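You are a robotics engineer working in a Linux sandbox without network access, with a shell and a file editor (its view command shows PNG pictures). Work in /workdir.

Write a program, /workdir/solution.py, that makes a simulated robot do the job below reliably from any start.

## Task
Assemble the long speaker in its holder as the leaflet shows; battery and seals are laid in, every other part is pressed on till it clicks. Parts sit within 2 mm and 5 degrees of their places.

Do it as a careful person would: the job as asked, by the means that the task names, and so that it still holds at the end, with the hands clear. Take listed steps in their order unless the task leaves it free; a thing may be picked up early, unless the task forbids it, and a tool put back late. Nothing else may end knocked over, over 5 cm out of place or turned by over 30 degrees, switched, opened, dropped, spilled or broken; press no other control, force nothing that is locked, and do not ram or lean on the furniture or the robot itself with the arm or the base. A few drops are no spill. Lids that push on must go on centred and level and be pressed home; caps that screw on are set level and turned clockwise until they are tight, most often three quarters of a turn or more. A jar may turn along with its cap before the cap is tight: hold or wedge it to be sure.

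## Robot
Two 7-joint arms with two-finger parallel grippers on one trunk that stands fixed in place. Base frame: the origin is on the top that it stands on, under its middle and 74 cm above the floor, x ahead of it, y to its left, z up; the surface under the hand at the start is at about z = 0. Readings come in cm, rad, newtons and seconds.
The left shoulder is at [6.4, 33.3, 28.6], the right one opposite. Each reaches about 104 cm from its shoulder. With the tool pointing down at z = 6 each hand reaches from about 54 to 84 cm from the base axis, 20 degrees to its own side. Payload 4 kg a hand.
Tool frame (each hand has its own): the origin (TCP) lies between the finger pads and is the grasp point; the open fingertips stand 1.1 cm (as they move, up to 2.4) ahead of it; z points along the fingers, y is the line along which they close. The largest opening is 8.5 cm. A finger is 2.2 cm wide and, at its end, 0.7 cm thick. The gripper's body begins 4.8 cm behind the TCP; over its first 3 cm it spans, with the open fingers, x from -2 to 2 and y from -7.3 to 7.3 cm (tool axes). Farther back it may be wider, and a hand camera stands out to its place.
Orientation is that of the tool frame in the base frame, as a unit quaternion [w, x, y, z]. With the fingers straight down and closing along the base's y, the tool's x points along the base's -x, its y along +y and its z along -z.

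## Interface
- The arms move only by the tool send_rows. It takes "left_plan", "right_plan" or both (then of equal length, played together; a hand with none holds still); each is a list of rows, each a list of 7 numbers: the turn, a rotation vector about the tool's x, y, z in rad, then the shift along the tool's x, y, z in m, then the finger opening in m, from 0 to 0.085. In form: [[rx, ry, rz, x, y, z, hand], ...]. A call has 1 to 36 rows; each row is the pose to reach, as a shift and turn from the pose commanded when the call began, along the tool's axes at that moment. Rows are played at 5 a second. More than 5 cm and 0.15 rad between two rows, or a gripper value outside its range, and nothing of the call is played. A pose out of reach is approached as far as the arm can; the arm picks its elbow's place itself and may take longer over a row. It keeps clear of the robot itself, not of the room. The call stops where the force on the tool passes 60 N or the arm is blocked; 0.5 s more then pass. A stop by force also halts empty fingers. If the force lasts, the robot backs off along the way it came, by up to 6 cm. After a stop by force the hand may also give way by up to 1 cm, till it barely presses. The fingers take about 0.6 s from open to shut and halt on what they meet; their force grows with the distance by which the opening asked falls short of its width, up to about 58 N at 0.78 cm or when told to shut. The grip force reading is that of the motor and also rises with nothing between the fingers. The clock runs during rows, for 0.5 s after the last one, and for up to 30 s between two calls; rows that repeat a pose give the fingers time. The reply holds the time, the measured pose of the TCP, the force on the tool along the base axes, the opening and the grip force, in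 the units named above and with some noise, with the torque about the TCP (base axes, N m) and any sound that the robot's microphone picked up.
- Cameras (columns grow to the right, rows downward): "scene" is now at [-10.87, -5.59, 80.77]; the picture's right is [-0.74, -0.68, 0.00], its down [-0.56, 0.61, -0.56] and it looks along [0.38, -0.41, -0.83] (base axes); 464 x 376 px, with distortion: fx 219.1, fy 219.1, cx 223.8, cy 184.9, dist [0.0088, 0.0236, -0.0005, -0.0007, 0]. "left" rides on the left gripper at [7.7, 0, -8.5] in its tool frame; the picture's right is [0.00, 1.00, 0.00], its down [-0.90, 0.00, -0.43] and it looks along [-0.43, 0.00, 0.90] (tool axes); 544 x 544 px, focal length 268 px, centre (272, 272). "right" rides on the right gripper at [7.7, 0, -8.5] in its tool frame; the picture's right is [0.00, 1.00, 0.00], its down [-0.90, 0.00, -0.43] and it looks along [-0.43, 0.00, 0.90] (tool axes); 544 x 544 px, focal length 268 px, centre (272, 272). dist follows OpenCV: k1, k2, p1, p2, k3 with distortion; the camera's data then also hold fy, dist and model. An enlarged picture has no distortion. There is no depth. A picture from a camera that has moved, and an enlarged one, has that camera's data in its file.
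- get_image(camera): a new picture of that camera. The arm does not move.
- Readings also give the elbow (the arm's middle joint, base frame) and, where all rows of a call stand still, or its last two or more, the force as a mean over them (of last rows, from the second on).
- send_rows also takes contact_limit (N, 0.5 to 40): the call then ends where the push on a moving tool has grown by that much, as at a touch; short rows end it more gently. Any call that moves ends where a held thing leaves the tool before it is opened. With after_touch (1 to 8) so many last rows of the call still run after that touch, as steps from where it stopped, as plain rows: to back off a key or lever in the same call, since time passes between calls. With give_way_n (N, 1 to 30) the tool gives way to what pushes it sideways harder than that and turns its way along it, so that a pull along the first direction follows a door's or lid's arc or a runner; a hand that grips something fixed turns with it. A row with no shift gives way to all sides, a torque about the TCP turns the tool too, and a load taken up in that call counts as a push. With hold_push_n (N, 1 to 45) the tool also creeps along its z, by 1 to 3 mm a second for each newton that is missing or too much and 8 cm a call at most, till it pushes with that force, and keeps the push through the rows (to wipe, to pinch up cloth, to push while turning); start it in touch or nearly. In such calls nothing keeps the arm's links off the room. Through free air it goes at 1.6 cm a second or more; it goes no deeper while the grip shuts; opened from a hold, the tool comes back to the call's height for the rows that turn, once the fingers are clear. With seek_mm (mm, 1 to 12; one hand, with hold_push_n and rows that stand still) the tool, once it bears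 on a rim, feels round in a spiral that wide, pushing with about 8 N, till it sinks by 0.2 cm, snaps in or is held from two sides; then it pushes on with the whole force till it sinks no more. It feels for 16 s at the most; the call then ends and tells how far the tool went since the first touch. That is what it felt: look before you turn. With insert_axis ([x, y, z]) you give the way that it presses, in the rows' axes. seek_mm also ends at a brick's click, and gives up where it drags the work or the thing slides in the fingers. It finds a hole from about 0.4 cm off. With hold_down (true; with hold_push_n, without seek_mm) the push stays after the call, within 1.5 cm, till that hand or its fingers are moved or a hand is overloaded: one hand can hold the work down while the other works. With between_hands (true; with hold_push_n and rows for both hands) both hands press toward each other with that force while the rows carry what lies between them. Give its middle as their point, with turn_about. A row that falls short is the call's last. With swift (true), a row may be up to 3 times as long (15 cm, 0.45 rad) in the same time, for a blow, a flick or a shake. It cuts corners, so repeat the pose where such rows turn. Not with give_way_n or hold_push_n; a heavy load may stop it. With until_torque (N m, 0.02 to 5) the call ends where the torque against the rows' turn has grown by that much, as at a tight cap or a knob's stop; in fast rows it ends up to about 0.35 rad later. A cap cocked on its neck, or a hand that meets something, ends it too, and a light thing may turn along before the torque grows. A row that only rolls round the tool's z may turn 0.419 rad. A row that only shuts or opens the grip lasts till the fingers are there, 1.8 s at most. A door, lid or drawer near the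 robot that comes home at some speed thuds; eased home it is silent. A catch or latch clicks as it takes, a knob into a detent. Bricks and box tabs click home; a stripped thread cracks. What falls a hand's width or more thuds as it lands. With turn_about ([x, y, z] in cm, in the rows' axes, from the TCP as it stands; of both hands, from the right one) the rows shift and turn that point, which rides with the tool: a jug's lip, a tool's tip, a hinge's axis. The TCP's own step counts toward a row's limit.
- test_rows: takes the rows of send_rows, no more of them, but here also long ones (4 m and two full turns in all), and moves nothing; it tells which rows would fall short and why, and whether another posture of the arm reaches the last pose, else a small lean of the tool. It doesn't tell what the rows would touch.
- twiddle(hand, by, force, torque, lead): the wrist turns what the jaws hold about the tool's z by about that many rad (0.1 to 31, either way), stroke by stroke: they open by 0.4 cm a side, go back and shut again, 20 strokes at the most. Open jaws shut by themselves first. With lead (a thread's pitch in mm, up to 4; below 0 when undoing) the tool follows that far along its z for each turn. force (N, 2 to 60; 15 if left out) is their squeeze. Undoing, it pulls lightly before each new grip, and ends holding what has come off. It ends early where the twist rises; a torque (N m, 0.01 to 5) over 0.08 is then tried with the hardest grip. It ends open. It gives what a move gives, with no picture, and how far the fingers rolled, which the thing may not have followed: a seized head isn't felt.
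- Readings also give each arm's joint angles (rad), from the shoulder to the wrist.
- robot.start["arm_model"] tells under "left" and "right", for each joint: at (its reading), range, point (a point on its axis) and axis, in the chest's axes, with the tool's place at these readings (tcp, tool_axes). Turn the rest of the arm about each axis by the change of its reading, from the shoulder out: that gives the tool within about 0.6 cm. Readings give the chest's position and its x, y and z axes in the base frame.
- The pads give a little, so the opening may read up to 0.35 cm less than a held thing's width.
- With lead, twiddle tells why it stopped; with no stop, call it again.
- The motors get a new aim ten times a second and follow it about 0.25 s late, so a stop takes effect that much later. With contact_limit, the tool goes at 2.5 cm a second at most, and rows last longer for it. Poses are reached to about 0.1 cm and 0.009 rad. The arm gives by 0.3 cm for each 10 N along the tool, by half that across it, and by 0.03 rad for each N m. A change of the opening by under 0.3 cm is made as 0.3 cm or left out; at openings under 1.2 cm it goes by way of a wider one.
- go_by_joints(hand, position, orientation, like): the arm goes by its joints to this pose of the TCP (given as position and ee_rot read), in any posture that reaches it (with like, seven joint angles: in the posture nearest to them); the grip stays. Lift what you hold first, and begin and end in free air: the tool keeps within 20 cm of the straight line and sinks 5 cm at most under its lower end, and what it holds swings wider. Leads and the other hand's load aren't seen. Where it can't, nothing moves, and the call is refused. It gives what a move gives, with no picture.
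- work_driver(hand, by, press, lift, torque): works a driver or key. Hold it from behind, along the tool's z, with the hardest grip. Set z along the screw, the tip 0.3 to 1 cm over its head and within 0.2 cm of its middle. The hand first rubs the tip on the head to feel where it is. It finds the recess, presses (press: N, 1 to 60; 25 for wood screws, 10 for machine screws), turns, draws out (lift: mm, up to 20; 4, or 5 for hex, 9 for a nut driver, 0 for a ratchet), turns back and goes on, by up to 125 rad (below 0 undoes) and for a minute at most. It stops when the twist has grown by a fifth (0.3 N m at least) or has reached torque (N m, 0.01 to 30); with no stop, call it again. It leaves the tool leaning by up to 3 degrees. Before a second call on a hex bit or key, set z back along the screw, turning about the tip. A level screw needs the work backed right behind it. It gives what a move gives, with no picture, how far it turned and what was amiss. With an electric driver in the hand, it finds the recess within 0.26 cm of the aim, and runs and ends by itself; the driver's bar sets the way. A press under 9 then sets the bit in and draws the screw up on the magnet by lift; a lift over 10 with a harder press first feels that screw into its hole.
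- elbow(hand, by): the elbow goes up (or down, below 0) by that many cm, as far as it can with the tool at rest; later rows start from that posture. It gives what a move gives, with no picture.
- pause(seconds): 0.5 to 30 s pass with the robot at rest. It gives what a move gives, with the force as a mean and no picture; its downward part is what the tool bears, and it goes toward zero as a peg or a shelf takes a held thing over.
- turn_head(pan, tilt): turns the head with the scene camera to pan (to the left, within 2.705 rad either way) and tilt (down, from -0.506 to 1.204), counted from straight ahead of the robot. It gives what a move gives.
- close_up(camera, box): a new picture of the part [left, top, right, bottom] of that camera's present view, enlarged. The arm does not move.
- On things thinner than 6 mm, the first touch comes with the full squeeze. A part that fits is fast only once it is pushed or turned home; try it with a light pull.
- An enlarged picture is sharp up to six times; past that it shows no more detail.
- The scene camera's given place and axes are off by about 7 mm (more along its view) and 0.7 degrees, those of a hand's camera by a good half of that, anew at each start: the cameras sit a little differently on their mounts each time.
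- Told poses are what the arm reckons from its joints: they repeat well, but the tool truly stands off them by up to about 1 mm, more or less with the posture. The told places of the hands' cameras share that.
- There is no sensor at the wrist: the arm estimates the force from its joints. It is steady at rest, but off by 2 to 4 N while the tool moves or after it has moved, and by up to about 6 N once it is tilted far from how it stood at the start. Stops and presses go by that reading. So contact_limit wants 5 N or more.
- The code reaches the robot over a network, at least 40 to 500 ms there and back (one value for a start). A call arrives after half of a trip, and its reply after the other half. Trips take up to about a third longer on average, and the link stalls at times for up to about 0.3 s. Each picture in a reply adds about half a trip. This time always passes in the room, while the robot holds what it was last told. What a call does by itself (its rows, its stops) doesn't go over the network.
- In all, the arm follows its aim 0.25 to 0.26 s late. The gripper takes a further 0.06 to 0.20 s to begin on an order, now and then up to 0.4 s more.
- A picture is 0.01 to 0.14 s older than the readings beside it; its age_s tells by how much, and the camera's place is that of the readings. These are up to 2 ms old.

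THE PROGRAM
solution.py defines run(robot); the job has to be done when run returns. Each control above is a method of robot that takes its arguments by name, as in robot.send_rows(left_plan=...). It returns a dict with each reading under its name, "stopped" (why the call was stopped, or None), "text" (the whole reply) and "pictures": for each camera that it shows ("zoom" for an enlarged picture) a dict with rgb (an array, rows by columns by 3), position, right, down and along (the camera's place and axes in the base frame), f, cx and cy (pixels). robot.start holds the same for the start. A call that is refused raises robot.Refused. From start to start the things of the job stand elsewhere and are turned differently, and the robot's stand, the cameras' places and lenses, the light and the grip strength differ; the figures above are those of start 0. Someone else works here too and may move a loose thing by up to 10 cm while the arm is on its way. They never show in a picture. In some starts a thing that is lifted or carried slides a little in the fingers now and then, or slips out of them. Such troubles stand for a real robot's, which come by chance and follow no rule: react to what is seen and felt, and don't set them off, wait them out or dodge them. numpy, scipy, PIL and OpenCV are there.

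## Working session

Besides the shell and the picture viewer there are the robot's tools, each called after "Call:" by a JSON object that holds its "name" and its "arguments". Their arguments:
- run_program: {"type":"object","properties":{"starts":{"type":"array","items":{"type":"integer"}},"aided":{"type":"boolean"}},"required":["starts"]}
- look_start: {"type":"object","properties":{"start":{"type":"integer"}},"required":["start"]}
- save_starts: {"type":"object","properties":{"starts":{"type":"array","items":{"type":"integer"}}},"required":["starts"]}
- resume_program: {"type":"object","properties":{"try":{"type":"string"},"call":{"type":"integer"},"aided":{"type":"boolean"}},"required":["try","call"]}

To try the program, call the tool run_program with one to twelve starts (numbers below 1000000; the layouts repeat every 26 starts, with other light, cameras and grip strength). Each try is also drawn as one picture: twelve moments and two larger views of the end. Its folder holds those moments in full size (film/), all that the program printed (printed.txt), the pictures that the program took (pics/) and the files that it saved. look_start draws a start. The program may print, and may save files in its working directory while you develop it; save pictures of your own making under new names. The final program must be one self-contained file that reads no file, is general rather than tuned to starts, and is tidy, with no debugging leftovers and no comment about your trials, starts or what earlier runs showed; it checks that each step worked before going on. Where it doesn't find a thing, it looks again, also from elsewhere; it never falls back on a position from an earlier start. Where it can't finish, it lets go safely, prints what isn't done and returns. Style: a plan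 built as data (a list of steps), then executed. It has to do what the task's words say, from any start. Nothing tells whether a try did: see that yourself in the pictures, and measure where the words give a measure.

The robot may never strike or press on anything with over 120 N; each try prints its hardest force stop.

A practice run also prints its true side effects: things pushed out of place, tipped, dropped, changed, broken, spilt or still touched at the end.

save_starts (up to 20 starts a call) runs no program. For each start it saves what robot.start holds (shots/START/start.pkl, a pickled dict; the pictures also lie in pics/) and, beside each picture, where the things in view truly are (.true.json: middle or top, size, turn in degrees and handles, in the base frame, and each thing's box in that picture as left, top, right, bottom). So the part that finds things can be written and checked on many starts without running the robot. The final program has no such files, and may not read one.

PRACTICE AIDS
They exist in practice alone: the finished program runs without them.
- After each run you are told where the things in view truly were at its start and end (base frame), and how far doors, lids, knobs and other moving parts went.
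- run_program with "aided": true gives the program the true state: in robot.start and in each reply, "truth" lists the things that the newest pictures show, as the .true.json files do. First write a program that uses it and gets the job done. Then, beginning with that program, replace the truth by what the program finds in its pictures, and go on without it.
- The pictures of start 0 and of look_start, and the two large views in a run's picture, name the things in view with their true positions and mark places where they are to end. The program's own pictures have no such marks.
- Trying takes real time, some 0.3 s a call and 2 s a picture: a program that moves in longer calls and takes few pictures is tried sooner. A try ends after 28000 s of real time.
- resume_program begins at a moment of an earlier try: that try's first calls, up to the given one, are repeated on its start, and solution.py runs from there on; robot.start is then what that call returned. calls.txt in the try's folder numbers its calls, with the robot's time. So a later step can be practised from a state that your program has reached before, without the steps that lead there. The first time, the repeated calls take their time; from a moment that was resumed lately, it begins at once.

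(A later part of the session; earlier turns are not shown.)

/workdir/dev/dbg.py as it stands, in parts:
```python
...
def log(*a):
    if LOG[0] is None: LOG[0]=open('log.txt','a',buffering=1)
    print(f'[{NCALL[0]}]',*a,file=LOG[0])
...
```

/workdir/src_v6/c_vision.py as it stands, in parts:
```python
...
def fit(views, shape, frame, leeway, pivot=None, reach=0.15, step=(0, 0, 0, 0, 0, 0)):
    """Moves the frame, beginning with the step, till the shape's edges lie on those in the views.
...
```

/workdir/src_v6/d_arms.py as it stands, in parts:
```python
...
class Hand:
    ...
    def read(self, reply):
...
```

```bash
cd /workdir; cat dev/dbg.py; ls runs/ | grep 064
```

```text
import pickle, time, os, sys, traceback
from PIL import Image
np.set_printoptions(precision=3,suppress=True,linewidth=200)
class Enough(BaseException): pass
LIMIT=[5]; COUNT=[0]; LOG=[None]; NCALL=[0]; LAST=[{}]; T0=time.time(); JOB=[None]
def log(*a):
    if LOG[0] is None: LOG[0]=open('log.txt','a',buffering=1)
    print(f'[{NCALL[0]}]',*a,file=LOG[0])
def kname(k): return k.name.replace(' ','_')
def shape_name(s):
    for k in KINDS:
        if k.shape is s: return kname(k)
    return {id(LEAFLET):'leaflet',id(SHELL_IN_HOLDER):'holder',id(HOLDER):'bare'}.get(id(s),'fingers' if isinstance(s,FingerEdges) else 'shell')
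def keep(name,view,**kw):
    pickle.dump(dict(png=cv2.imencode('.png',view.rgb)[1],camera=view.camera,f=view.focal,c=view.centre+.5,tool=view.known[0][1] if view.known else None,
        width=-1 if not view.known else round(2*(view.known[0][0].blocks[0].y-.35),1),**kw),open(name+'.pkl','wb'))
def state(job):
    s=job.scene
    return dict(loose=[(kname(p.kind),p.frame) for p in s.loose if not p.lost],done=[x.name for x in PLAN if x not in s.todo],shell=s.shell,bench=s.bench,leaf=[f for sh,f in s.furniture if sh is LEAFLET],
      hands={k:(h.mount_error,h.offset,h.opening) for k,h in job.hands.items()},working=job.hand.side if job.hand else None)
_find=find
def find(views,shape,frame,leeway,pivot=None,grain=.06):
    found=_find(views,shape,frame,leeway,pivot,grain); tag=sys._getframe(1).f_code.co_name
    if tag=='<listcomp>': tag=sys._getframe(2).f_code.co_name
    if tag in('locate','refined','realigned'): return found
    COUNT[0]+=1; name=f"{COUNT[0]:03d}_{tag}_{shape_name(shape)}"; view=views[0]
    log('FIND',name,'match %.2f'%found.match,step_of(inverse(frame)@found.frame),'at',found.frame[:3,3].round(2),round(np.degrees(yaw_of(found.frame))))
    draw(view,shape,found.frame,name)
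    keep(name,view,before=frame,frame=found.frame,leeway=leeway,pivot=pivot,state=state(JOB[0]),match=found.match)
    return found
_locate=locate
def locate(view,kind,frame):
    found=_locate(view,kind,frame); tag=sys._getframe(1).f_code.co_name
    if tag=='inspect' or tag=='take_stock' and found.match<.5:
        COUNT[0]+=1; name=f"{COUNT[0]:03d}_{tag}_{kname(kind)}"
        log('LOCATE',name,'match %.2f'%found.match,step_of(inverse(frame)@found.frame),'at',found.frame[:3,3].round(2),round(np.degrees(yaw_of(found.frame))))
        draw(view,kind.shape,found.frame,name); keep(name,view,before=frame,frame=found.frame,state=state(JOB[0]),match=found.match)
    return found
_identify=identify
def identify(view,kind,place,earlier=None,**k):
    t=time.time(); found=_identify(view,kind,place,earlier,**k); COUNT[0]+=1; name=f"{COUNT[0]:03d}_identify_{kname(kind)}"
    log('IDENT',name,'match %.2f'%found.match,'at',carry(found.frame,kind.shape.middle).round(2),'up',found.frame[2,:3].round(2),'tilt',round(np.degrees(tilt_of(found.frame))),'%.0fs'%(time.time()-t))
    tr=[(t['centre'],t.get('yaw'),t.get('tilt')) for t in LAST[0].get('truth') or [] if TRUE[kind.name] in t['name']]
    if tr: log('      truth',tr)
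    draw(view,kind.shape,found.frame,name); keep(name,view,place=place,frame=found.frame,state=state(JOB[0]),match=found.match,truth=tr,mask=None if view.mask is None else cv2.imencode('.png',np.uint8(255*view.mask))[1],diff=sys._getframe(2).f_code.co_name=='search_holder')
    return found
TRUE={'shell':'shell','battery':'battery pack','clip':'clip','board':'board','module':'module','baffle':'baffle','seal':'seal','driver':'driver','bass disc':'disc','button':'button','knob':'knob','grille':'grille'}
_changes=changes
def changes(before,view):
    r=_changes(before,view); COUNT[0]+=1; name=f'{COUNT[0]:03d}_changes'; keep(name+'_ref',before); keep(name+'_now',view,state=state(JOB[0]))
    im=(255*(view.rgb/255.)**.7*(.6+.4*r[...,None])).astype(np.uint8); Image.fromarray(im).save(name+'.jpg',quality=85); log('CHANGES',name,int(r.sum())); return r
_recognise=recognise
def recognise(view,kind,place):
    found=_recognise(view,kind,place); COUNT[0]+=1; name=f"{COUNT[0]:03d}_recognise_{kname(kind)}"
    log('RECOG',name,'match %.2f'%found.match,'at',found.frame[:3,3].round(2),round(np.degrees(yaw_of(found.frame))))
    draw(view,kind.shape,found.frame,name); keep(name,view,place=place,frame=found.frame,state=state(JOB[0]),match=found.match)
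    return found
def draw(view,shape,frame,name):
    im=(255*(view.rgb/255.)**.7).astype(np.uint8)
    for u in view.edges(shape,frame)[1]: cv2.circle(im,(int(u[0]*16),int(u[1]*16)),10,(255,0,255),-1,cv2.LINE_AA,4)
    Image.fromarray(im).save(name+'.jpg',quality=85)
_fit=fit
def fit(views,shape,frame,leeway,pivot=None,*a,**k):
    found=_fit(views,shape,frame,leeway,pivot,*a,**k); tag=sys._getframe(1).f_code.co_name
    if tag in('sight_held','<lambda>'): log('FIT ',tag,'match %.2f'%found.match,step_of(inverse(frame)@found.frame))
    return found
_sightings=sightings
def sightings(view,shape,turns,spots):
    r=_sightings(view,shape,turns,spots); r and r[0].match>.25 and log('  seen' if len(spots)>5 else '    zoom',shape_name(shape),' '.join('%.2f@%.1f,%.1f,%.1f'%(f.match,*f.frame[:3,3]) for f in r[:4])); return r
_round=Hand.look_round
def look_round(self):
    v=_round(self); COUNT[0]+=1; name=f'{COUNT[0]:03d}_round'; keep(name,v,state=state(JOB[0])); Image.fromarray(v.rgb).save(name+'.jpg',quality=85); log('ROUND',name,self.side,self.pose[:3,3].round()); return v
Hand.look_round=look_round
_read=Hand.read
def read(self,reply):
    _read(self,reply); f=sys._getframe(1); names=[]
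    while f and len(names)<5:
        if f.f_code.co_name not in('play','g','<listcomp>'): names.append(f.f_code.co_name)
        f=f.f_back
    who=[n for n in names if n not in('follow','go','set_opening','rise','wrapped')]
    log('  ',self.side[0],names[0],who[0] if who else '',self.pose[:3,3].round(2),'F',self.force.round(0),'w',self.width,'g',reply[self.side+'_grip_force'],'t',reply['clock'],'j3 %.2f'%self.joints[2],reply.get('heard') or '',(self.stopped or '').replace('the force on the tool changed by as much as was asked','TOUCH').split('; the commanded')[0][:110])
    if JOB[0] and JOB[0].scene.shell is not None and self.side+'_elbow' in reply:
        el=np.array(reply[self.side+'_elbow']); wr=self.reading[:3,3]-WRIST_TO_TOOL*self.reading[:3,2]
        c=clearance(as_balls(np.vstack([np.linspace(SHOULDER[self.side],el,6)[2:],np.linspace(el,wr,5)[1:]]),6.0),JOB[0].scene.furniture[1:])
        if c<1.0: log('ARMNEAR %.1f'%c,el.round())
Hand.read=read
_swing=Hand.swing_to
def swing_to(self,joints):
    d=joints-self.joints; t0=self.robot.clock; c0=time.process_time()-self.robot.cpu; p0=self.reading[:3,3]; j0=self.joints
    try: return _swing(self,joints)
    finally: log('SWING',self.side[0],'%.2f %.2f'%(np.abs(d[:6]).max(),abs(d[6])),'%.1f'%(self.robot.clock-t0-min(c0,30)),'cpu %.1f'%c0,j0.round(3).tolist(),joints.round(3).tolist(),'held' if self.part else 'w%.1f'%self.width)
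Hand.swing_to=swing_to
def wrap(name,show):
    f=getattr(Job,name)
    def wrapped(self,*a,**k):
        log(name.upper(),show(self,*a,**k))
        try: return f(self,*a,**k)
        except Trouble as e:
            if name in('install','recover'): log('TROUBLE',e)
            if name=='install' and ('to be found' in str(e) or 'no hand can' in str(e) or 'drawn aside' in str(e) or 'no longer' in str(e)):
                LAST[0]['n']=LAST[0].get('n',0)+1
                if LAST[0]['n']>LIMIT[0]: raise Enough('lost')
            raise
        except Exception:
            if name in('install','recover'): log('BUG',traceback.format_exc()[-1500:]); print('BUG',traceback.format_exc()[-300:])
            raise
    setattr(Job,name,wrapped)
def save(job,step):
    if len(PLAN)-len(job.scene.todo)>=UNTIL: raise Enough('enough')
    LAST[0]['n']=0; pickle.dump(state(job),open(f'state_{NCALL[0]}.pkl','wb')); return step.name+f' real {time.time()-T0:.0f}'
wrap('perform',save); wrap('install',lambda j,s,p,c:s.name+(' IN SEAT' if p else '')); wrap('recover',lambda j,s,c:'')
def show_way(j,w):
    h=w.hold; g=h.grip; t=w.frame@h.tool
    return f'{kname(w.part.kind)} {w.part.middle.round(1)} tilt {np.degrees(tilt_of(w.frame)):.0f} {h.side} lean {np.degrees(h.lean):.0f} w {g.width:.1f} low {g.low:.2f} gcost {g.cost:.1f} cost {w.cost:.1f} close {t[:3,1].round(2)}'+('' if w.spot is None else f' -> spot {w.spot[:3,3].round(1)} tilt {np.degrees(tilt_of(w.spot)):.0f}')
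wrap('inspect',show_way); wrap('drag',lambda j,p:'')
wrap('lay_down',lambda j,s:f'{s[:3,3].round(1)} tilt {np.degrees(np.arccos(min(1,s[2,2]))):.0f}'); wrap('lower',lambda j,s,g:g[:3,3].round(2))
_choose=Job.choose
def choose(j,s):
    t=time.time()
    try: return _choose(j,s)
    finally: log('choose took %.1f'%(time.time()-t))
Job.choose=choose
DROPS={}; CURRENT=[None]
_travel=Job.travel
def travel(j,hand,goal):
    todo=DROPS.get((CURRENT[0] or j.scene.todo[0]).name) if hand.part and sys._getframe(1).f_code.co_name=='aim_at_seat' else None
    if not todo: return _travel(j,hand,goal)
    where,height,tip=todo.pop(0)
    if where=='here': hand.rise(height)
    else:
        _travel(j,hand,goal); hand.go(shifted(hand.pose,j.scene.shell[:3,:3]@np.array([*where,height])),stride=1)
    if tip: hand.go(hand.pose@pose(axes=turn('y',tip)))
    log('DROP',where,height,hand.part.frame[:3,3].round(1)); w=hand.opening; part=hand.part; hand.part=None
    hand.set_opening(hand.width+1.5); hand.part=part; hand.set_opening(w); raise Trouble('test drop')
Job.travel=travel
_seat=Job.sight_seat
def sight_seat(j,s): r=_seat(j,s); log('SEAT aside %.2f above %.2f'%r[1:]); return r
Job.sight_seat=sight_seat
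_init=Job.__init__
def init(self,robot): _init(self,robot); JOB[0]=self
Job.__init__=init
class Counted:
    def __init__(s,r): s.r=r; s.start=r.start; s.Refused=r.Refused; s.clock=0; s.cpu=time.process_time()
    def __getattr__(s,k):
        f=getattr(s.r,k)
        def g(**kw):
            NCALL[0]+=1
            try: r=f(**kw)
            except s.Refused as e: log('REFUSED',k,str(e)[:200],np.round(kw.get('position',0),1),np.round(kw.get('like',0),2)); raise
            s.clock=r.get('clock',s.clock); s.cpu=time.process_time()
            if k=='close_up': LAST[0]['truth']=r.get('truth')
            if k=='close_up' and r.get('heard'): log('   heard',r['heard'])
            return r
        return g
BYNAME={**{k.name:k for k in KINDS},**{kname(k):k for k in KINDS}}
def load_state(job,d):
    s=job.scene; s.loose=[Part(BYNAME[k],f) for k,f in d["loose"] if k in BYNAME]; s.done+=tuple(PLAN[:d['done']] if isinstance(d['done'],int) else [x for x in PLAN if x.name in d['done']]); s.shell=d['shell']; s.bench=d['bench']
    s.furniture+=[(SURROUNDINGS,s.bench)]+[(LEAFLET,f) for f in d['leaf']]; job.hand=job.hands[d['working']]
    for k,v in d['hands'].items(): h=job.hands[k]; h.mount_error,h.offset,h.opening=v
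    job.spots=s.table_spots(); job.unseen=np.ones(len(job.spots))
RESUME=None; FALLEN=None; UNTIL=99; SETUP=None
_run=run
def run(robot):
    if callable(SETUP): SETUP(robot)
    if RESUME:
        d=pickle.load(open(RESUME,'rb')); d=d.get('state',d)
        NCALL[0]=FALLEN or int(RESUME.split('_')[-1][:-4]); Job.find_workplace=lambda job: load_state(job,d)
        if FALLEN:
            _put=Job.put_in
            def put_in(job,step):
                Job.put_in=_put; h=job.hand; h.opening=h.width
                p=min(job.scene.parts(step.kind),key=lambda p:gap(p.frame,h.pose)); p.lost=True; p.frame=h.pose; raise Trouble('resumed after a fall')
            Job.put_in=put_in
    try: _run(Counted(robot))
    except Enough as e: print(e)
    except Exception: print(traceback.format_exc()[-900:])
    print('real',round(time.time()-T0),'calls',NCALL[0])
064_start102
064_start103
064_start90
064_start91
064_start92
064_start93
064_start95
064_start96
064_start97
064_start98
```

```bash
cd /workdir; n=$(grep -n "PERFORM knob" runs/064_start91/log.txt | head -1 | cut -d: -f1); sed -n "$n,+95p" runs/064_start91/log.txt | grep -v SWING | cut -c1-190
```

```text
[643] PERFORM knob real 1802
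[644]    r follow glide [ 21.2  -49.91  17.6 ] F [ 0.  0. -0.] w 8.53 g 0.1 t 1492.6 j3 -0.00  
[645] FIND 141_align_shell match 0.65 [ 0.046 -0.156 -0.022  0.    -0.     0.001] at [ 28.82 -50.    -0.02] -90
[645] INSTALL knob
[645] choose took 2.5
[645] INSPECT knob [ 16.2 -57.    0.8] tilt 0 right lean 5 w 2.0 low 0.40 gcost 0.0 cost 0.7 close [ 0.5  -0.87  0.  ]
[646]    r follow swing [ 21.16 -49.9   17.58] F [ 0. -0. -0.] w 4.51 g 0.0 t 1498.7 j3 -0.00  
[647]    r swing_to swing_to [ 16.03 -57.09  11.96] F [1. 0. 1.] w 4.51 g 0.0 t 1502.7 j3 0.01  
[648]    r follow swing [ 16.09 -57.17   7.47] F [ 1. -1.  1.] w 4.51 g 0.0 t 1504.8 j3 0.04  
[649] LOCATE 142_inspect_knob match 0.71 [-0.082 -0.148 -0.017 -0.001  0.001 -0.   ] at [ 16.05 -57.04  -0.02] -60
[650]    r follow take [ 16.01 -57.16   4.46] F [-0.  0. -0.] w 2.73 g 0.0 t 1507.5 j3 0.07  
[651]    r follow take [ 15.9  -57.13   2.91] F [0. 0. 0.] w 2.73 g 0.1 t 1509.3 j3 0.08  
[652]    r set_opening take [ 15.91 -57.15   2.93] F [0. 0. 0.] w 1.97 g 18.2 t 1510.6 j3 0.08  
[653] FIT  sight_held match 0.57 [-0.006  0.017 -0.048  0.     0.    -0.   ]
[653] FIND 143_sight_held_knob match 0.72 [-0.004 -0.13  -0.185 -0.052 -0.     0.002] at [ 15.94 -57.1   -0.19] -60
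[654]    r follow fetch [ 15.87 -57.13   4.53] F [0. 0. 1.] w 1.97 g 18.2 t 1512.5 j3 0.07  
[655]    r follow glide [ 29.69 -57.65  10.59] F [ 0.  2. -1.] w 1.97 g 17.4 t 1517.5 j3 -0.02  
[656] FIT  sight_held match 0.62 [ 0.033 -0.098 -0.063 -0.048 -0.002  0.003]
[656] FIND 144_sight_held_knob match 0.67 [ 0.033 -0.152 -0.139 -0.053 -0.001  0.002] at [ 29.76 -57.65   7.39] -60
[657] FIND 145_sight_shell_shell match 0.68 [ 0.009  0.071  0.057  0.     0.001 -0.001] at [ 28.89 -50.01   0.06] -90
[657] LOWER [ 29.72 -57.75   8.5 ]
[658]    r follow lower [ 29.73 -57.72  10.6 ] F [0. 1. 1.] w 1.97 g 17.9 t 1521.2 j3 0.01  
[659]    r follow lower [ 29.77 -57.74  10.7 ] F [ 1. -2.  1.] w 1.97 g 18.1 t 1522.1 j3 0.02  
[660]    r follow lower [ 29.72 -57.79   9.13] F [-1.  1.  0.] w 1.97 g 17.3 t 1525.7 j3 0.03  stopped in row 14 (right hand): TOUCH
[661]    r lower lower [ 29.73 -57.73   8.85] F [ 1. -2.  0.] w 1.97 g 17.4 t 1527.6 j3 0.02  
[662]    r follow lower [ 29.73 -57.74   8.54] F [0. 1. 2.] w 1.97 g 18.0 t 1529.3 j3 0.02  stopped in row 4 (right hand): TOUCH
[663]    r press press [ 29.72 -57.72   8.5 ] F [ 0. -0.  9.] w 1.97 g 17.3 t 1530.4 j3 0.02  
[664]    r press press [ 29.73 -57.73   8.49] F [ 1.  1. 14.] w 1.97 g 17.5 t 1531.5 j3 0.03  
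[665]    r press press [ 29.71 -57.71   8.59] F [ 2.  0. -2.] w 1.97 g 17.2 t 1532.7 j3 0.03  
[666]    r set_opening let_go [ 29.71 -57.67   8.6 ] F [ 2. -2. -1.] w 2.48 g 0.0 t 1534.0 j3 0.03  
[667]    r follow let_go [ 29.73 -57.57  12.65] F [ 1. -1. -1.] w 2.48 g 0.1 t 1536.5 j3 0.01  
[668]    r follow swing [ 29.72 -57.57  12.7 ] F [ 1.  0. -1.] w 0.0 g 38.2 t 1539.1 j3 0.01  
[669]    r swing_to swing_to [ 29.92 -57.69  13.86] F [ 1.  2. -1.] w 0.0 g 37.7 t 1542.3 j3 -0.03  
[670]    r follow swing [ 29.92 -57.69  13.85] F [ 2.  2. -0.] w 0.0 g 37.8 t 1543.4 j3 -0.04  
[671]    r follow press_home [ 30.01 -57.61  10.51] F [-0. -0. -0.] w 0.0 g 37.9 t 1545.6 j3 -0.03  
[672]    r follow press_home [ 29.99 -57.63   8.98] F [ 2. -0.  0.] w 0.0 g 38.0 t 1548.3 j3 -0.03  
[673]    r press press [ 30.03 -57.62   8.96] F [ 2. -1. 11.] w 0.0 g 37.9 t 1549.4 j3 -0.02  
[674]    r press press [ 30.01 -57.62   8.96] F [ 2. -1. 25.] w 0.0 g 37.9 t 1550.5 j3 -0.02  
[675]    r press press [ 29.98 -57.62   8.96] F [ 2. -0. 35.] w 0.0 g 38.1 t 1551.7 j3 -0.02  
[676]    r press press [ 30.68 -58.32   8.46] F [ 13. -12.  31.] w 0.0 g 37.9 t 1552.7 j3 -0.03  
[677]    r press press [ 30.67 -58.32   8.43] F [10. -9. 44.] w 0.0 g 37.3 t 1553.8 j3 -0.03  
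[678]    r press press [ 30.51 -58.59   8.08] F [-2. -1.  3.] w 0.0 g 0.1 t 1555.0 j3 -0.03  stopped in row 2 (right hand): the force on the tool passed its limit at 106 N (the readings are 
[679]    r press press [ 30.44 -58.26   8.32] F [  6. -12.   1.] w 0.08 g 2.4 t 1556.2 j3 -0.02  
[680]    r follow press_home [ 30.33 -58.11   9.24] F [ 1. -6. -3.] w 0.08 g 2.0 t 1557.5 j3 -0.02  
[681]    r follow press_home [ 30.   -57.6   12.57] F [-0.  1. -2.] w 0.0 g 0.2 t 1559.0 j3 -0.03  
[682]    r follow glide [ 29.92 -57.62  13.77] F [1. 0. 0.] w 0.0 g 0.1 t 1562.3 j3 -0.03  
[683]    r follow press_home [ 29.92 -57.61  10.46] F [ 1.  1. -2.] w 0.0 g 0.0 t 1564.5 j3 -0.03  
[684]    r follow press_home [ 29.97 -57.66  10.22] F [-1.  1.  0.] w 0.0 g 0.0 t 1566.3 j3 -0.03  stopped in row 6 (right hand): TOUCH
[685]    r press press [ 29.96 -57.6   10.21] F [ 1.  0. 10.] w 0.0 g 0.1 t 1567.4 j3 -0.03  
[686]    r press press [ 29.96 -57.51  10.16] F [ 0.  2. 23.] w 0.0 g 0.0 t 1568.5 j3 -0.03  
[687]    r press press [ 29.95 -57.5   10.15] F [ 0.  2. 35.] w 0.0 g 0.1 t 1569.6 j3 -0.02  
[688]    r press press [ 29.96 -57.48  10.13] F [-0.  2. 48.] w 0.0 g 0.0 t 1570.7 j3 -0.02  
[689]    r press press [ 29.96 -57.46  10.13] F [-1.  1. 52.] w 0.0 g 0.0 t 1571.9 j3 -0.02  
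[690]    r press press [ 29.95 -57.6   10.21] F [ 1. -0.  1.] w 0.0 g 0.1 t 1573.0 j3 -0.03  
[691]    r follow press_home [ 29.98 -57.54  11.18] F [ 0.  1. -1.] w 0.0 g 0.0 t 1574.3 j3 -0.03  
[692]    r follow press_home [ 29.95 -57.53  14.69] F [ 1.  1. -1.] w 0.0 g 0.0 t 1575.8 j3 -0.03  
[693]    r follow glide [ 29.9  -57.61  13.77] F [ 0.  2. -2.] w 0.0 g 0.0 t 1579.0 j3 -0.03  
[694]    r follow press_home [ 29.92 -57.6   10.5 ] F [-1.  0. -0.] w 0.0 g 0.0 t 1581.3 j3 -0.03  
[695]    r follow press_home [ 29.96 -57.64  10.24] F [ 1.  2. -1.] w 0.0 g 0.1 t 1583.0 j3 -0.03  stopped in row 5 (right hand): TOUCH
[696]    r press press [ 29.92 -57.55  10.19] F [-0.  1. 12.] w 0.0 g 0.0 t 1584.1 j3 -0.02  
[697]    r press press [ 29.92 -57.5   10.18] F [ 1.  2. 23.] w 0.0 g 0.0 t 1585.2 j3 -0.02  
[698]    r press press [ 29.91 -57.43  10.14] F [-0.  4. 36.] w 0.0 g 0.6 t 1586.3 j3 -0.02  
[699]    r press press [ 29.9  -57.41  10.13] F [ 1.  3. 46.] w 0.03 g 1.5 t 1587.5 j3 -0.02  
[700]    r press press [ 29.89 -57.39  10.13] F [ 1.  3. 51.] w 0.03 g 1.9 t 1588.5 j3 -0.02  
[701]    r press press [ 29.92 -57.61  10.2 ] F [-0.  0.  3.] w 0.0 g 0.0 t 1589.7 j3 -0.03  
[702]    r follow press_home [ 29.9  -57.59  11.06] F [-0.  0. -2.] w 0.0 g 0.1 t 1591.0 j3 -0.03  
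[703]    r follow press_home [ 29.86 -57.53  14.55] F [ 1.  0. -1.] w 0.0 g 0.1 t 1592.5 j3 -0.03  
[703] TROUBLE it does not click
[703] RECOVER 
[704]    r set_opening free_hand [ 29.86 -57.53  14.53] F [ 1.  0. -1.] w 0.19 g 0.2 t 1593.6 j3 -0.03  
[705]    r follow free_hand [ 29.87 -57.54  14.97] F [-0.  1. -0.] w 0.19 g 0.1 t 1594.5 j3 -0.03  
[706]    r follow glide [ 21.26 -49.88  17.52] F [ 0.  0. -1.] w 8.48 g 0.0 t 1598.0 j3 -0.04  
[707] FIND 146_align_shell match 0.42 [-0.383 -0.047 -0.006 -0.    -0.     0.003] at [ 28.84 -49.62  -0.01] -90
[707] CHANGES 147_changes 46022
[708] RECOG 148_recognise_knob match 0.00 at [ 29.15 -44.8    2.25] 0
[708] IDENT 149_identify_knob match 0.46 at [ 29.61 -44.21   7.3 ] up [0.62 0.19 0.76] tilt 41 7s
[708] RECOG 150_recognise_knob match 0.00 at [ 29.07 -45.55   5.55] 0
[708] IDENT 151_identify_knob match 0.45 at [ 29.4  -43.55   6.91] up [ 0. -0.  1.] tilt 0 7s
[708] INSTALL knob
[708] choose took 2.3
[708] INSPECT knob [ 29.6 -44.2   7.3] tilt 41 right lean 0 w 2.0 low 6.94 gcost 0.5 cost 5.5 close [-0.61 -0.79 -0.  ] -> spot [ 40.8 -46.1   0.1] tilt 3
[709]    r follow swing [ 21.26 -49.89  17.48] F [ 1.  0. -1.] w 5.0 g 0.1 t 1618.5 j3 -0.04  
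[710]    r swing_to swing_to [ 29.21 -44.02  13.85] F [1. 2. 0.] w 5.0 g 0.1 t 1622.4 j3 0.04  
[711]    r follow swing [ 29.28 -43.97  13.86] F [1. 2. 0.] w 5.0 g 0.1 t 1623.5 j3 0.04  
[712] FIND 152_align_shell match 0.33 [-0.056 -0.05  -0.001  0.     0.     0.003] at [ 28.84 -49.95  -0.  ] -90
[713]    r follow take [ 29.2  -43.94  11.43] F [ 1.  1. -1.] w 2.67 g 0.0 t 1627.5 j3 -0.01  
[714]    r follow take [ 29.22 -43.88   9.37] F [1. 2. 0.] w 2.67 g 0.1 t 1629.6 j3 -0.02  
[715]    r set_opening take [ 29.23 -43.89   9.38] F [1. 2. 0.] w 1.59 g 0.0 t 1631.0 j3 -0.02  
[716]    r set_opening take [ 29.23 -43.89   9.37] F [1. 2. 0.] w 1.19 g 0.1 t 1632.0 j3 -0.02  
[717]    r set_opening take [ 29.23 -43.88   9.37] F [ 1.  2. -0.] w 0.81 g 0.0 t 1633.1 j3 -0.02  
[718]    r set_opening take [ 29.23 -43.88   9.37] F [ 1.  2. -0.] w 0.41 g 0.0 t 1634.2 j3 -0.02  
[718] TROUBLE it is not between the fingers
[718] RECOVER 
```

```bash
cd /workdir; ls runs/064_start91 | head -150 | tr '\n' ' '; cat runs/064_start91/printed.txt | tail -30 | cut -c1-200
```

```text
001_calibrate_fingers.jpg 001_calibrate_fingers.pkl 002_calibrate_fingers.jpg 002_calibrate_fingers.pkl 003_round.jpg 003_round.pkl 004_confirm_workplace_holder.jpg 004_confirm_workplace_holder.pkl 005_confirm_workplace_leaflet.jpg 005_confirm_workplace_leaflet.pkl 006_align_shell.jpg 006_align_shell.pkl 007_recognise_grille.jpg 007_recognise_grille.pkl 008_recognise_baffle.jpg 008_recognise_baffle.pkl 009_recognise_board.jpg 009_recognise_board.pkl 010_recognise_battery.jpg 010_recognise_battery.pkl 011_recognise_driver.jpg 011_recognise_driver.pkl 012_recognise_driver.jpg 012_recognise_driver.pkl 013_recognise_bass_disc.jpg 013_recognise_bass_disc.pkl 014_recognise_bass_disc.jpg 014_recognise_bass_disc.pkl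 015_recognise_bass_disc.jpg 015_recognise_bass_disc.pkl 016_recognise_bass_disc.jpg 016_recognise_bass_disc.pkl 017_recognise_module.jpg 017_recognise_module.pkl 018_recognise_button.jpg 018_recognise_button.pkl 019_recognise_knob.jpg 019_recognise_knob.pkl 020_recognise_clip.jpg 020_recognise_clip.pkl 021_round.jpg 021_round.pkl 022_align_shell.jpg 022_align_shell.pkl 023_recognise_seal.jpg 023_recognise_seal.pkl 024_recognise_seal.jpg 024_recognise_seal.pkl 025_align_shell.jpg 025_align_shell.pkl 026_inspect_battery.jpg 026_inspect_battery.pkl 027_sight_held_battery.jpg 027_sight_held_battery.pkl 028_sight_held_battery.jpg 028_sight_held_battery.pkl 029_sight_shell_shell.jpg 029_sight_shell_shell.pkl 030_sight_shell_shell.jpg 030_sight_shell_shell.pkl 031_sight_seat_battery.jpg 031_sight_seat_battery.pkl 032_align_shell.jpg 032_align_shell.pkl 033_calibrate_fingers.jpg 033_calibrate_fingers.pkl 034_calibrate_fingers.jpg 034_calibrate_fingers.pkl 035_inspect_clip.jpg 035_inspect_clip.pkl 036_inspect_clip.jpg 036_inspect_clip.pkl 037_sight_held_clip.jpg 037_sight_held_clip.pkl 038_align_shell.jpg 038_align_shell.pkl 039_changes.jpg 039_changes_now.pkl 039_changes_ref.pkl 040_recognise_clip.jpg 040_recognise_clip.pkl 041_identify_clip.jpg 041_identify_clip.pkl 042_recognise_clip.jpg 042_recognise_clip.pkl 043_identify_clip.jpg 043_identify_clip.pkl 044_round.jpg 044_round.pkl 045_align_shell.jpg 045_align_shell.pkl 046_recognise_clip.jpg 046_recognise_clip.pkl 047_identify_clip.jpg 047_identify_clip.pkl 048_recognise_clip.jpg 048_recognise_clip.pkl 049_identify_clip.jpg 049_identify_clip.pkl 050_sight_held_clip.jpg 050_sight_held_clip.pkl 051_sight_held_clip.jpg 051_sight_held_clip.pkl 052_sight_shell_shell.jpg 052_sight_shell_shell.pkl 053_align_shell.jpg 053_align_shell.pkl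 054_inspect_board.jpg 054_inspect_board.pkl 055_sight_held_board.jpg 055_sight_held_board.pkl 056_sight_held_board.jpg 056_sight_held_board.pkl 057_sight_shell_shell.jpg 057_sight_shell_shell.pkl 058_align_shell.jpg 058_align_shell.pkl 059_inspect_module.jpg 059_inspect_module.pkl 060_inspect_module.jpg 060_inspect_module.pkl 061_sight_held_module.jpg 061_sight_held_module.pkl 062_sight_held_module.jpg 062_sight_held_module.pkl 063_sight_shell_shell.jpg 063_sight_shell_shell.pkl 064_align_shell.jpg 064_align_shell.pkl 065_inspect_baffle.jpg 065_inspect_baffle.pkl 066_sight_held_baffle.jpg 066_sight_held_baffle.pkl 067_sight_held_baffle.jpg 067_sight_held_baffle.pkl 068_sight_shell_shell.jpg 068_sight_shell_shell.pkl 069_align_shell.jpg 069_align_shell.pkl 070_inspect_seal.jpg 070_inspect_seal.pkl 071_sight_held_seal.jpg 071_sight_held_seal.pkl 072_sight_held_seal.jpg 072_sight_held_seal.pkl 073_sight_shell_shell.jpg 073_sight_shell_shell.pkl 074_sight_shell_shell.jpg 074_sight_shell_shell.pkl 075_sight_seat_seal.jpg battery clip: it is not between the fingers
first driver: it is not between the fingers
first driver: it is not between the fingers
knob: it does not click
knob: it is not between the fingers
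knob: it is not between the fingers
knob: it is not between the fingers
knob: it is not between the fingers
knob: it is not between the fingers
knob: it is not between the fingers
knob: it is not between the fingers
knob: it is not between the fingers
knob: it is not between the fingers
knob: it is not between the fingers
knob: it is not between the fingers
knob: it is not between the fingers
knob: it is not between the fingers
knob: it is not between the fingers
knob: it is not between the fingers
Stopped: the knob could not be put in
Not done: knob, grille.
real 2722 calls 944
```

```bash
cd /workdir; cat > dev/stat3.py <<'E'
import re,sys,glob
import numpy as np
name=sys.argv[1]
for f in sorted(sum((glob.glob(f'runs/{r}_*/log.txt') for r in sys.argv[2:]),[])):
    L=open(f).read().split('\n'); cur=None; out=[]
    for l in L:
        m=re.search(r'PERFORM (.*) real',l)
        if m: cur=m.group(1)
        if cur!=name: continue
        m=re.search(r'FIT  sight_held match (\S+) \[(.*)\]',l)
        if m: fit=np.array(m.group(2).split(),float)
        m=re.search(r'INSPECT .* (left|right) lean (\S+)',l)
        if m: lean=m.group(1)[0]+m.group(2)
        m=re.search(r'LOWER \[(.*)\]',l)
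        if m: goal=np.array(m.group(1).split(),float); out.append(f'| {lean} tilt {np.hypot(*fit[3:5]):.3f} sh {np.hypot(*fit[:2]):.2f}'); n=0
        m=re.search(r'\] +[lr] (\S+) (\S+) \[(.*?)\] F \[(.*?)\]',l)
        if m:
            p=np.array(m.group(3).split(),float); F=np.array(m.group(4).split(),float)
            if m.group(2)=='lower':
                n+=1
                if n>2: out.append(('h' if m.group(1)=='lower' else 'T' if 'TOUCH' in l else 'n')+'%.2f'%(p[2]-goal[2])); ph=False
            if m.group(2)=='press_home':
                if not ph: out.append('PH'); z0=p[2]-1.2; k=0
                elif k==0: out.append(('T' if 'TOUCH' in l else 'n')+'%.2f'%(p[2]-z0)); k=1
                ph=True
            if m.group(2)=='swing' or m.group(2)=='glide': ph=False
            if m.group(2)=='press' and ('snap' in l or 'stopped' in l): out.append('SNAP %.2f %.0fN'%(p[2]-(z0 if ph else goal[2]),last) if 'snap' in l else 'STOP')
            if m.group(2)=='press': last=F[2]
            elif 'snap' in l: out.append('snap@'+m.group(2))
        if 'TROUBLE' in l: out.append('!'+l.split('TROUBLE')[1][:16])
    print(f.split('/')[1][:3],f.split('/')[1][9:],' '.join(out)[:200])
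E
python dev/stat3.py knob 051 052 055 060 064
```

```text
051 60 | l10 tilt 0.032 sh 0.08 T0.54 h0.68 h0.26 n-0.02 PH n0.14 SNAP -0.01 20N
051 61 ! it is no longer | r-5 tilt 0.041 sh 0.09 T0.07 PH T0.15 SNAP 0.01 9N
051 63 | r0 tilt 0.048 sh 0.04 T0.09 PH T0.04 SNAP -0.14 25N
051 64 | r-5 tilt 0.032 sh 0.10 T0.12 SNAP -0.10 9N
051 67 | r0 tilt 0.018 sh 0.02 T0.72 h0.32 T0.08 PH T0.09 SNAP -0.06 8N
051 75 | r0 tilt 0.029 sh 0.05 T0.08 PH T0.13 SNAP -0.04 12N
052 52 | r0 tilt 0.004 sh 0.04 T0.78 h0.79 h0.77 h0.75 h0.64 h0.72 h0.60 T0.16 SNAP -0.22 10N
052 53 
052 54 | r20 tilt 0.027 sh 0.09 T0.10 PH T0.13 SNAP -0.05 19N
052 55 | r0 tilt 0.028 sh 0.02 T0.59 h0.68 h0.33 T0.12 PH T0.08 SNAP -0.06 10N
052 56 
052 57 | l-10 tilt 0.027 sh 0.10 T0.53 h0.66 h0.29 n-0.05 PH T0.10 SNAP -0.06 6N
052 59 | r0 tilt 0.050 sh 0.08 T0.04 SNAP -0.10 9N
052 62 | r0 tilt 0.024 sh 0.04 T0.69 h0.42 T0.07 PH T0.04 SNAP -0.10 12N
052 65 | r5 tilt 0.042 sh 0.08 T0.09 PH T0.11 SNAP -0.04 18N
052 66 ! it is not betwe | r0 tilt 0.053 sh 0.10 T0.58 h0.31 T-0.02 PH T0.15 SNAP -0.03 23N
052 68 | r0 tilt 0.031 sh 0.09 T0.07 PH T0.19 SNAP 0.05 9N
052 69 | r0 tilt 0.043 sh 0.06 T0.09 SNAP -0.10 8N
055 101 | r0 tilt 0.023 sh 0.03 T0.09 PH T0.10 SNAP -0.08 20N
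055 50 | r0 tilt 0.046 sh 0.06 T0.67 h0.64 h0.52 T0.09 PH T0.10 SNAP -0.07 11N
055 51 ! it is no longer | r5 tilt 0.048 sh 0.08 T0.06 PH T0.10 SNAP -0.05 25N
055 70 | r0 tilt 0.043 sh 0.03 T0.08 PH T0.06 SNAP -0.12 25N
055 71 | l-5 tilt 0.038 sh 0.07 T0.61 h0.69 h0.39 n0.04 PH n0.06 SNAP -0.07 8N
055 72 | r0 tilt 0.017 sh 0.03 T0.64 h0.71 h0.67 h0.37 T0.07 PH T0.07 SNAP -0.09 23N
055 73 | l0 tilt 0.021 sh 0.05 T0.00 SNAP -0.13 8N
055 74 | r-5 tilt 0.045 sh 0.10 T0.09 PH T0.05 SNAP -0.14 23N
060 100 | r-5 tilt 0.038 sh 0.03 T0.08 PH T0.08 SNAP -0.12 20N
060 127 | r0 tilt 0.023 sh 0.05 T0.64 h0.60 h0.45 T0.08 PH T0.14 SNAP -0.03 24N
060 76 | r0 tilt 0.057 sh 0.10 T0.59 h0.73 h0.72 h0.24 T0.05 PH T0.17 SNAP -0.01 22N
060 77 ! it is not betwe ! it is not betwe | r10 tilt 0.092 sh 0.07 T0.73 h0.43 T0.12 PH T0.19 SNAP 0.04 10N
060 78 | r0 tilt 0.049 sh 0.09 T0.63 h0.32 T0.05 PH T0.07 SNAP -0.08 12N
060 83 | l-15 tilt 0.011 sh 0.01 T0.55 h0.62 h0.22 n-0.06 SNAP -0.17 12N
060 94 | r0 tilt 0.032 sh 0.05 T0.15 PH T0.12 SNAP -0.04 11N
060 99 | l0 tilt 0.033 sh 0.07 T0.04 SNAP -0.12 11N
064 102 | r0 tilt 0.030 sh 0.07 T0.03 PH T0.07 SNAP -0.07 11N
064 103 | r0 tilt 0.013 sh 0.05 T0.76 h0.52 T0.12 PH T0.12 SNAP -0.03 11N
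064 90 | r-5 tilt 0.016 sh 0.01 T0.77 h0.79 h0.75 h0.77 h0.49 T0.12 PH T0.12 SNAP -0.00 13N
064 91 | r5 tilt 0.048 sh 0.10 T0.63 h0.35 T0.04 PH n-0.33 STOP PH T0.96 PH T0.94 ! it does not cli ! it is not betwe ! it is not betwe ! it is not betwe ! it is not betwe ! it is not betwe ! it is not betwe
064 92 | r20 tilt 0.018 sh 0.06 T0.07 PH T0.12 SNAP -0.05 24N
064 93 | r0 tilt 0.028 sh 0.03 T0.66 h0.69 h0.66 h0.34 T0.19 PH T0.12 SNAP -0.02 13N
064 95 | r0 tilt 0.011 sh 0.05 T0.78 h0.76 h0.51 T0.11 PH T0.14 SNAP 0.00 12N
064 96 ! it is not betwe ! it is not betwe | r10 tilt 0.033 sh 0.07 T0.10 SNAP -0.04 0N
064 97 | l-5 tilt 0.065 sh 0.10 T0.52 h0.23 n0.00 PH T0.10 SNAP -0.07 11N
064 98 | r0 tilt 0.013 sh 0.01 T0.71 h0.73 h0.72 h0.70 h0.48 T0.05 PH T0.12 SNAP -0.05 11N
```

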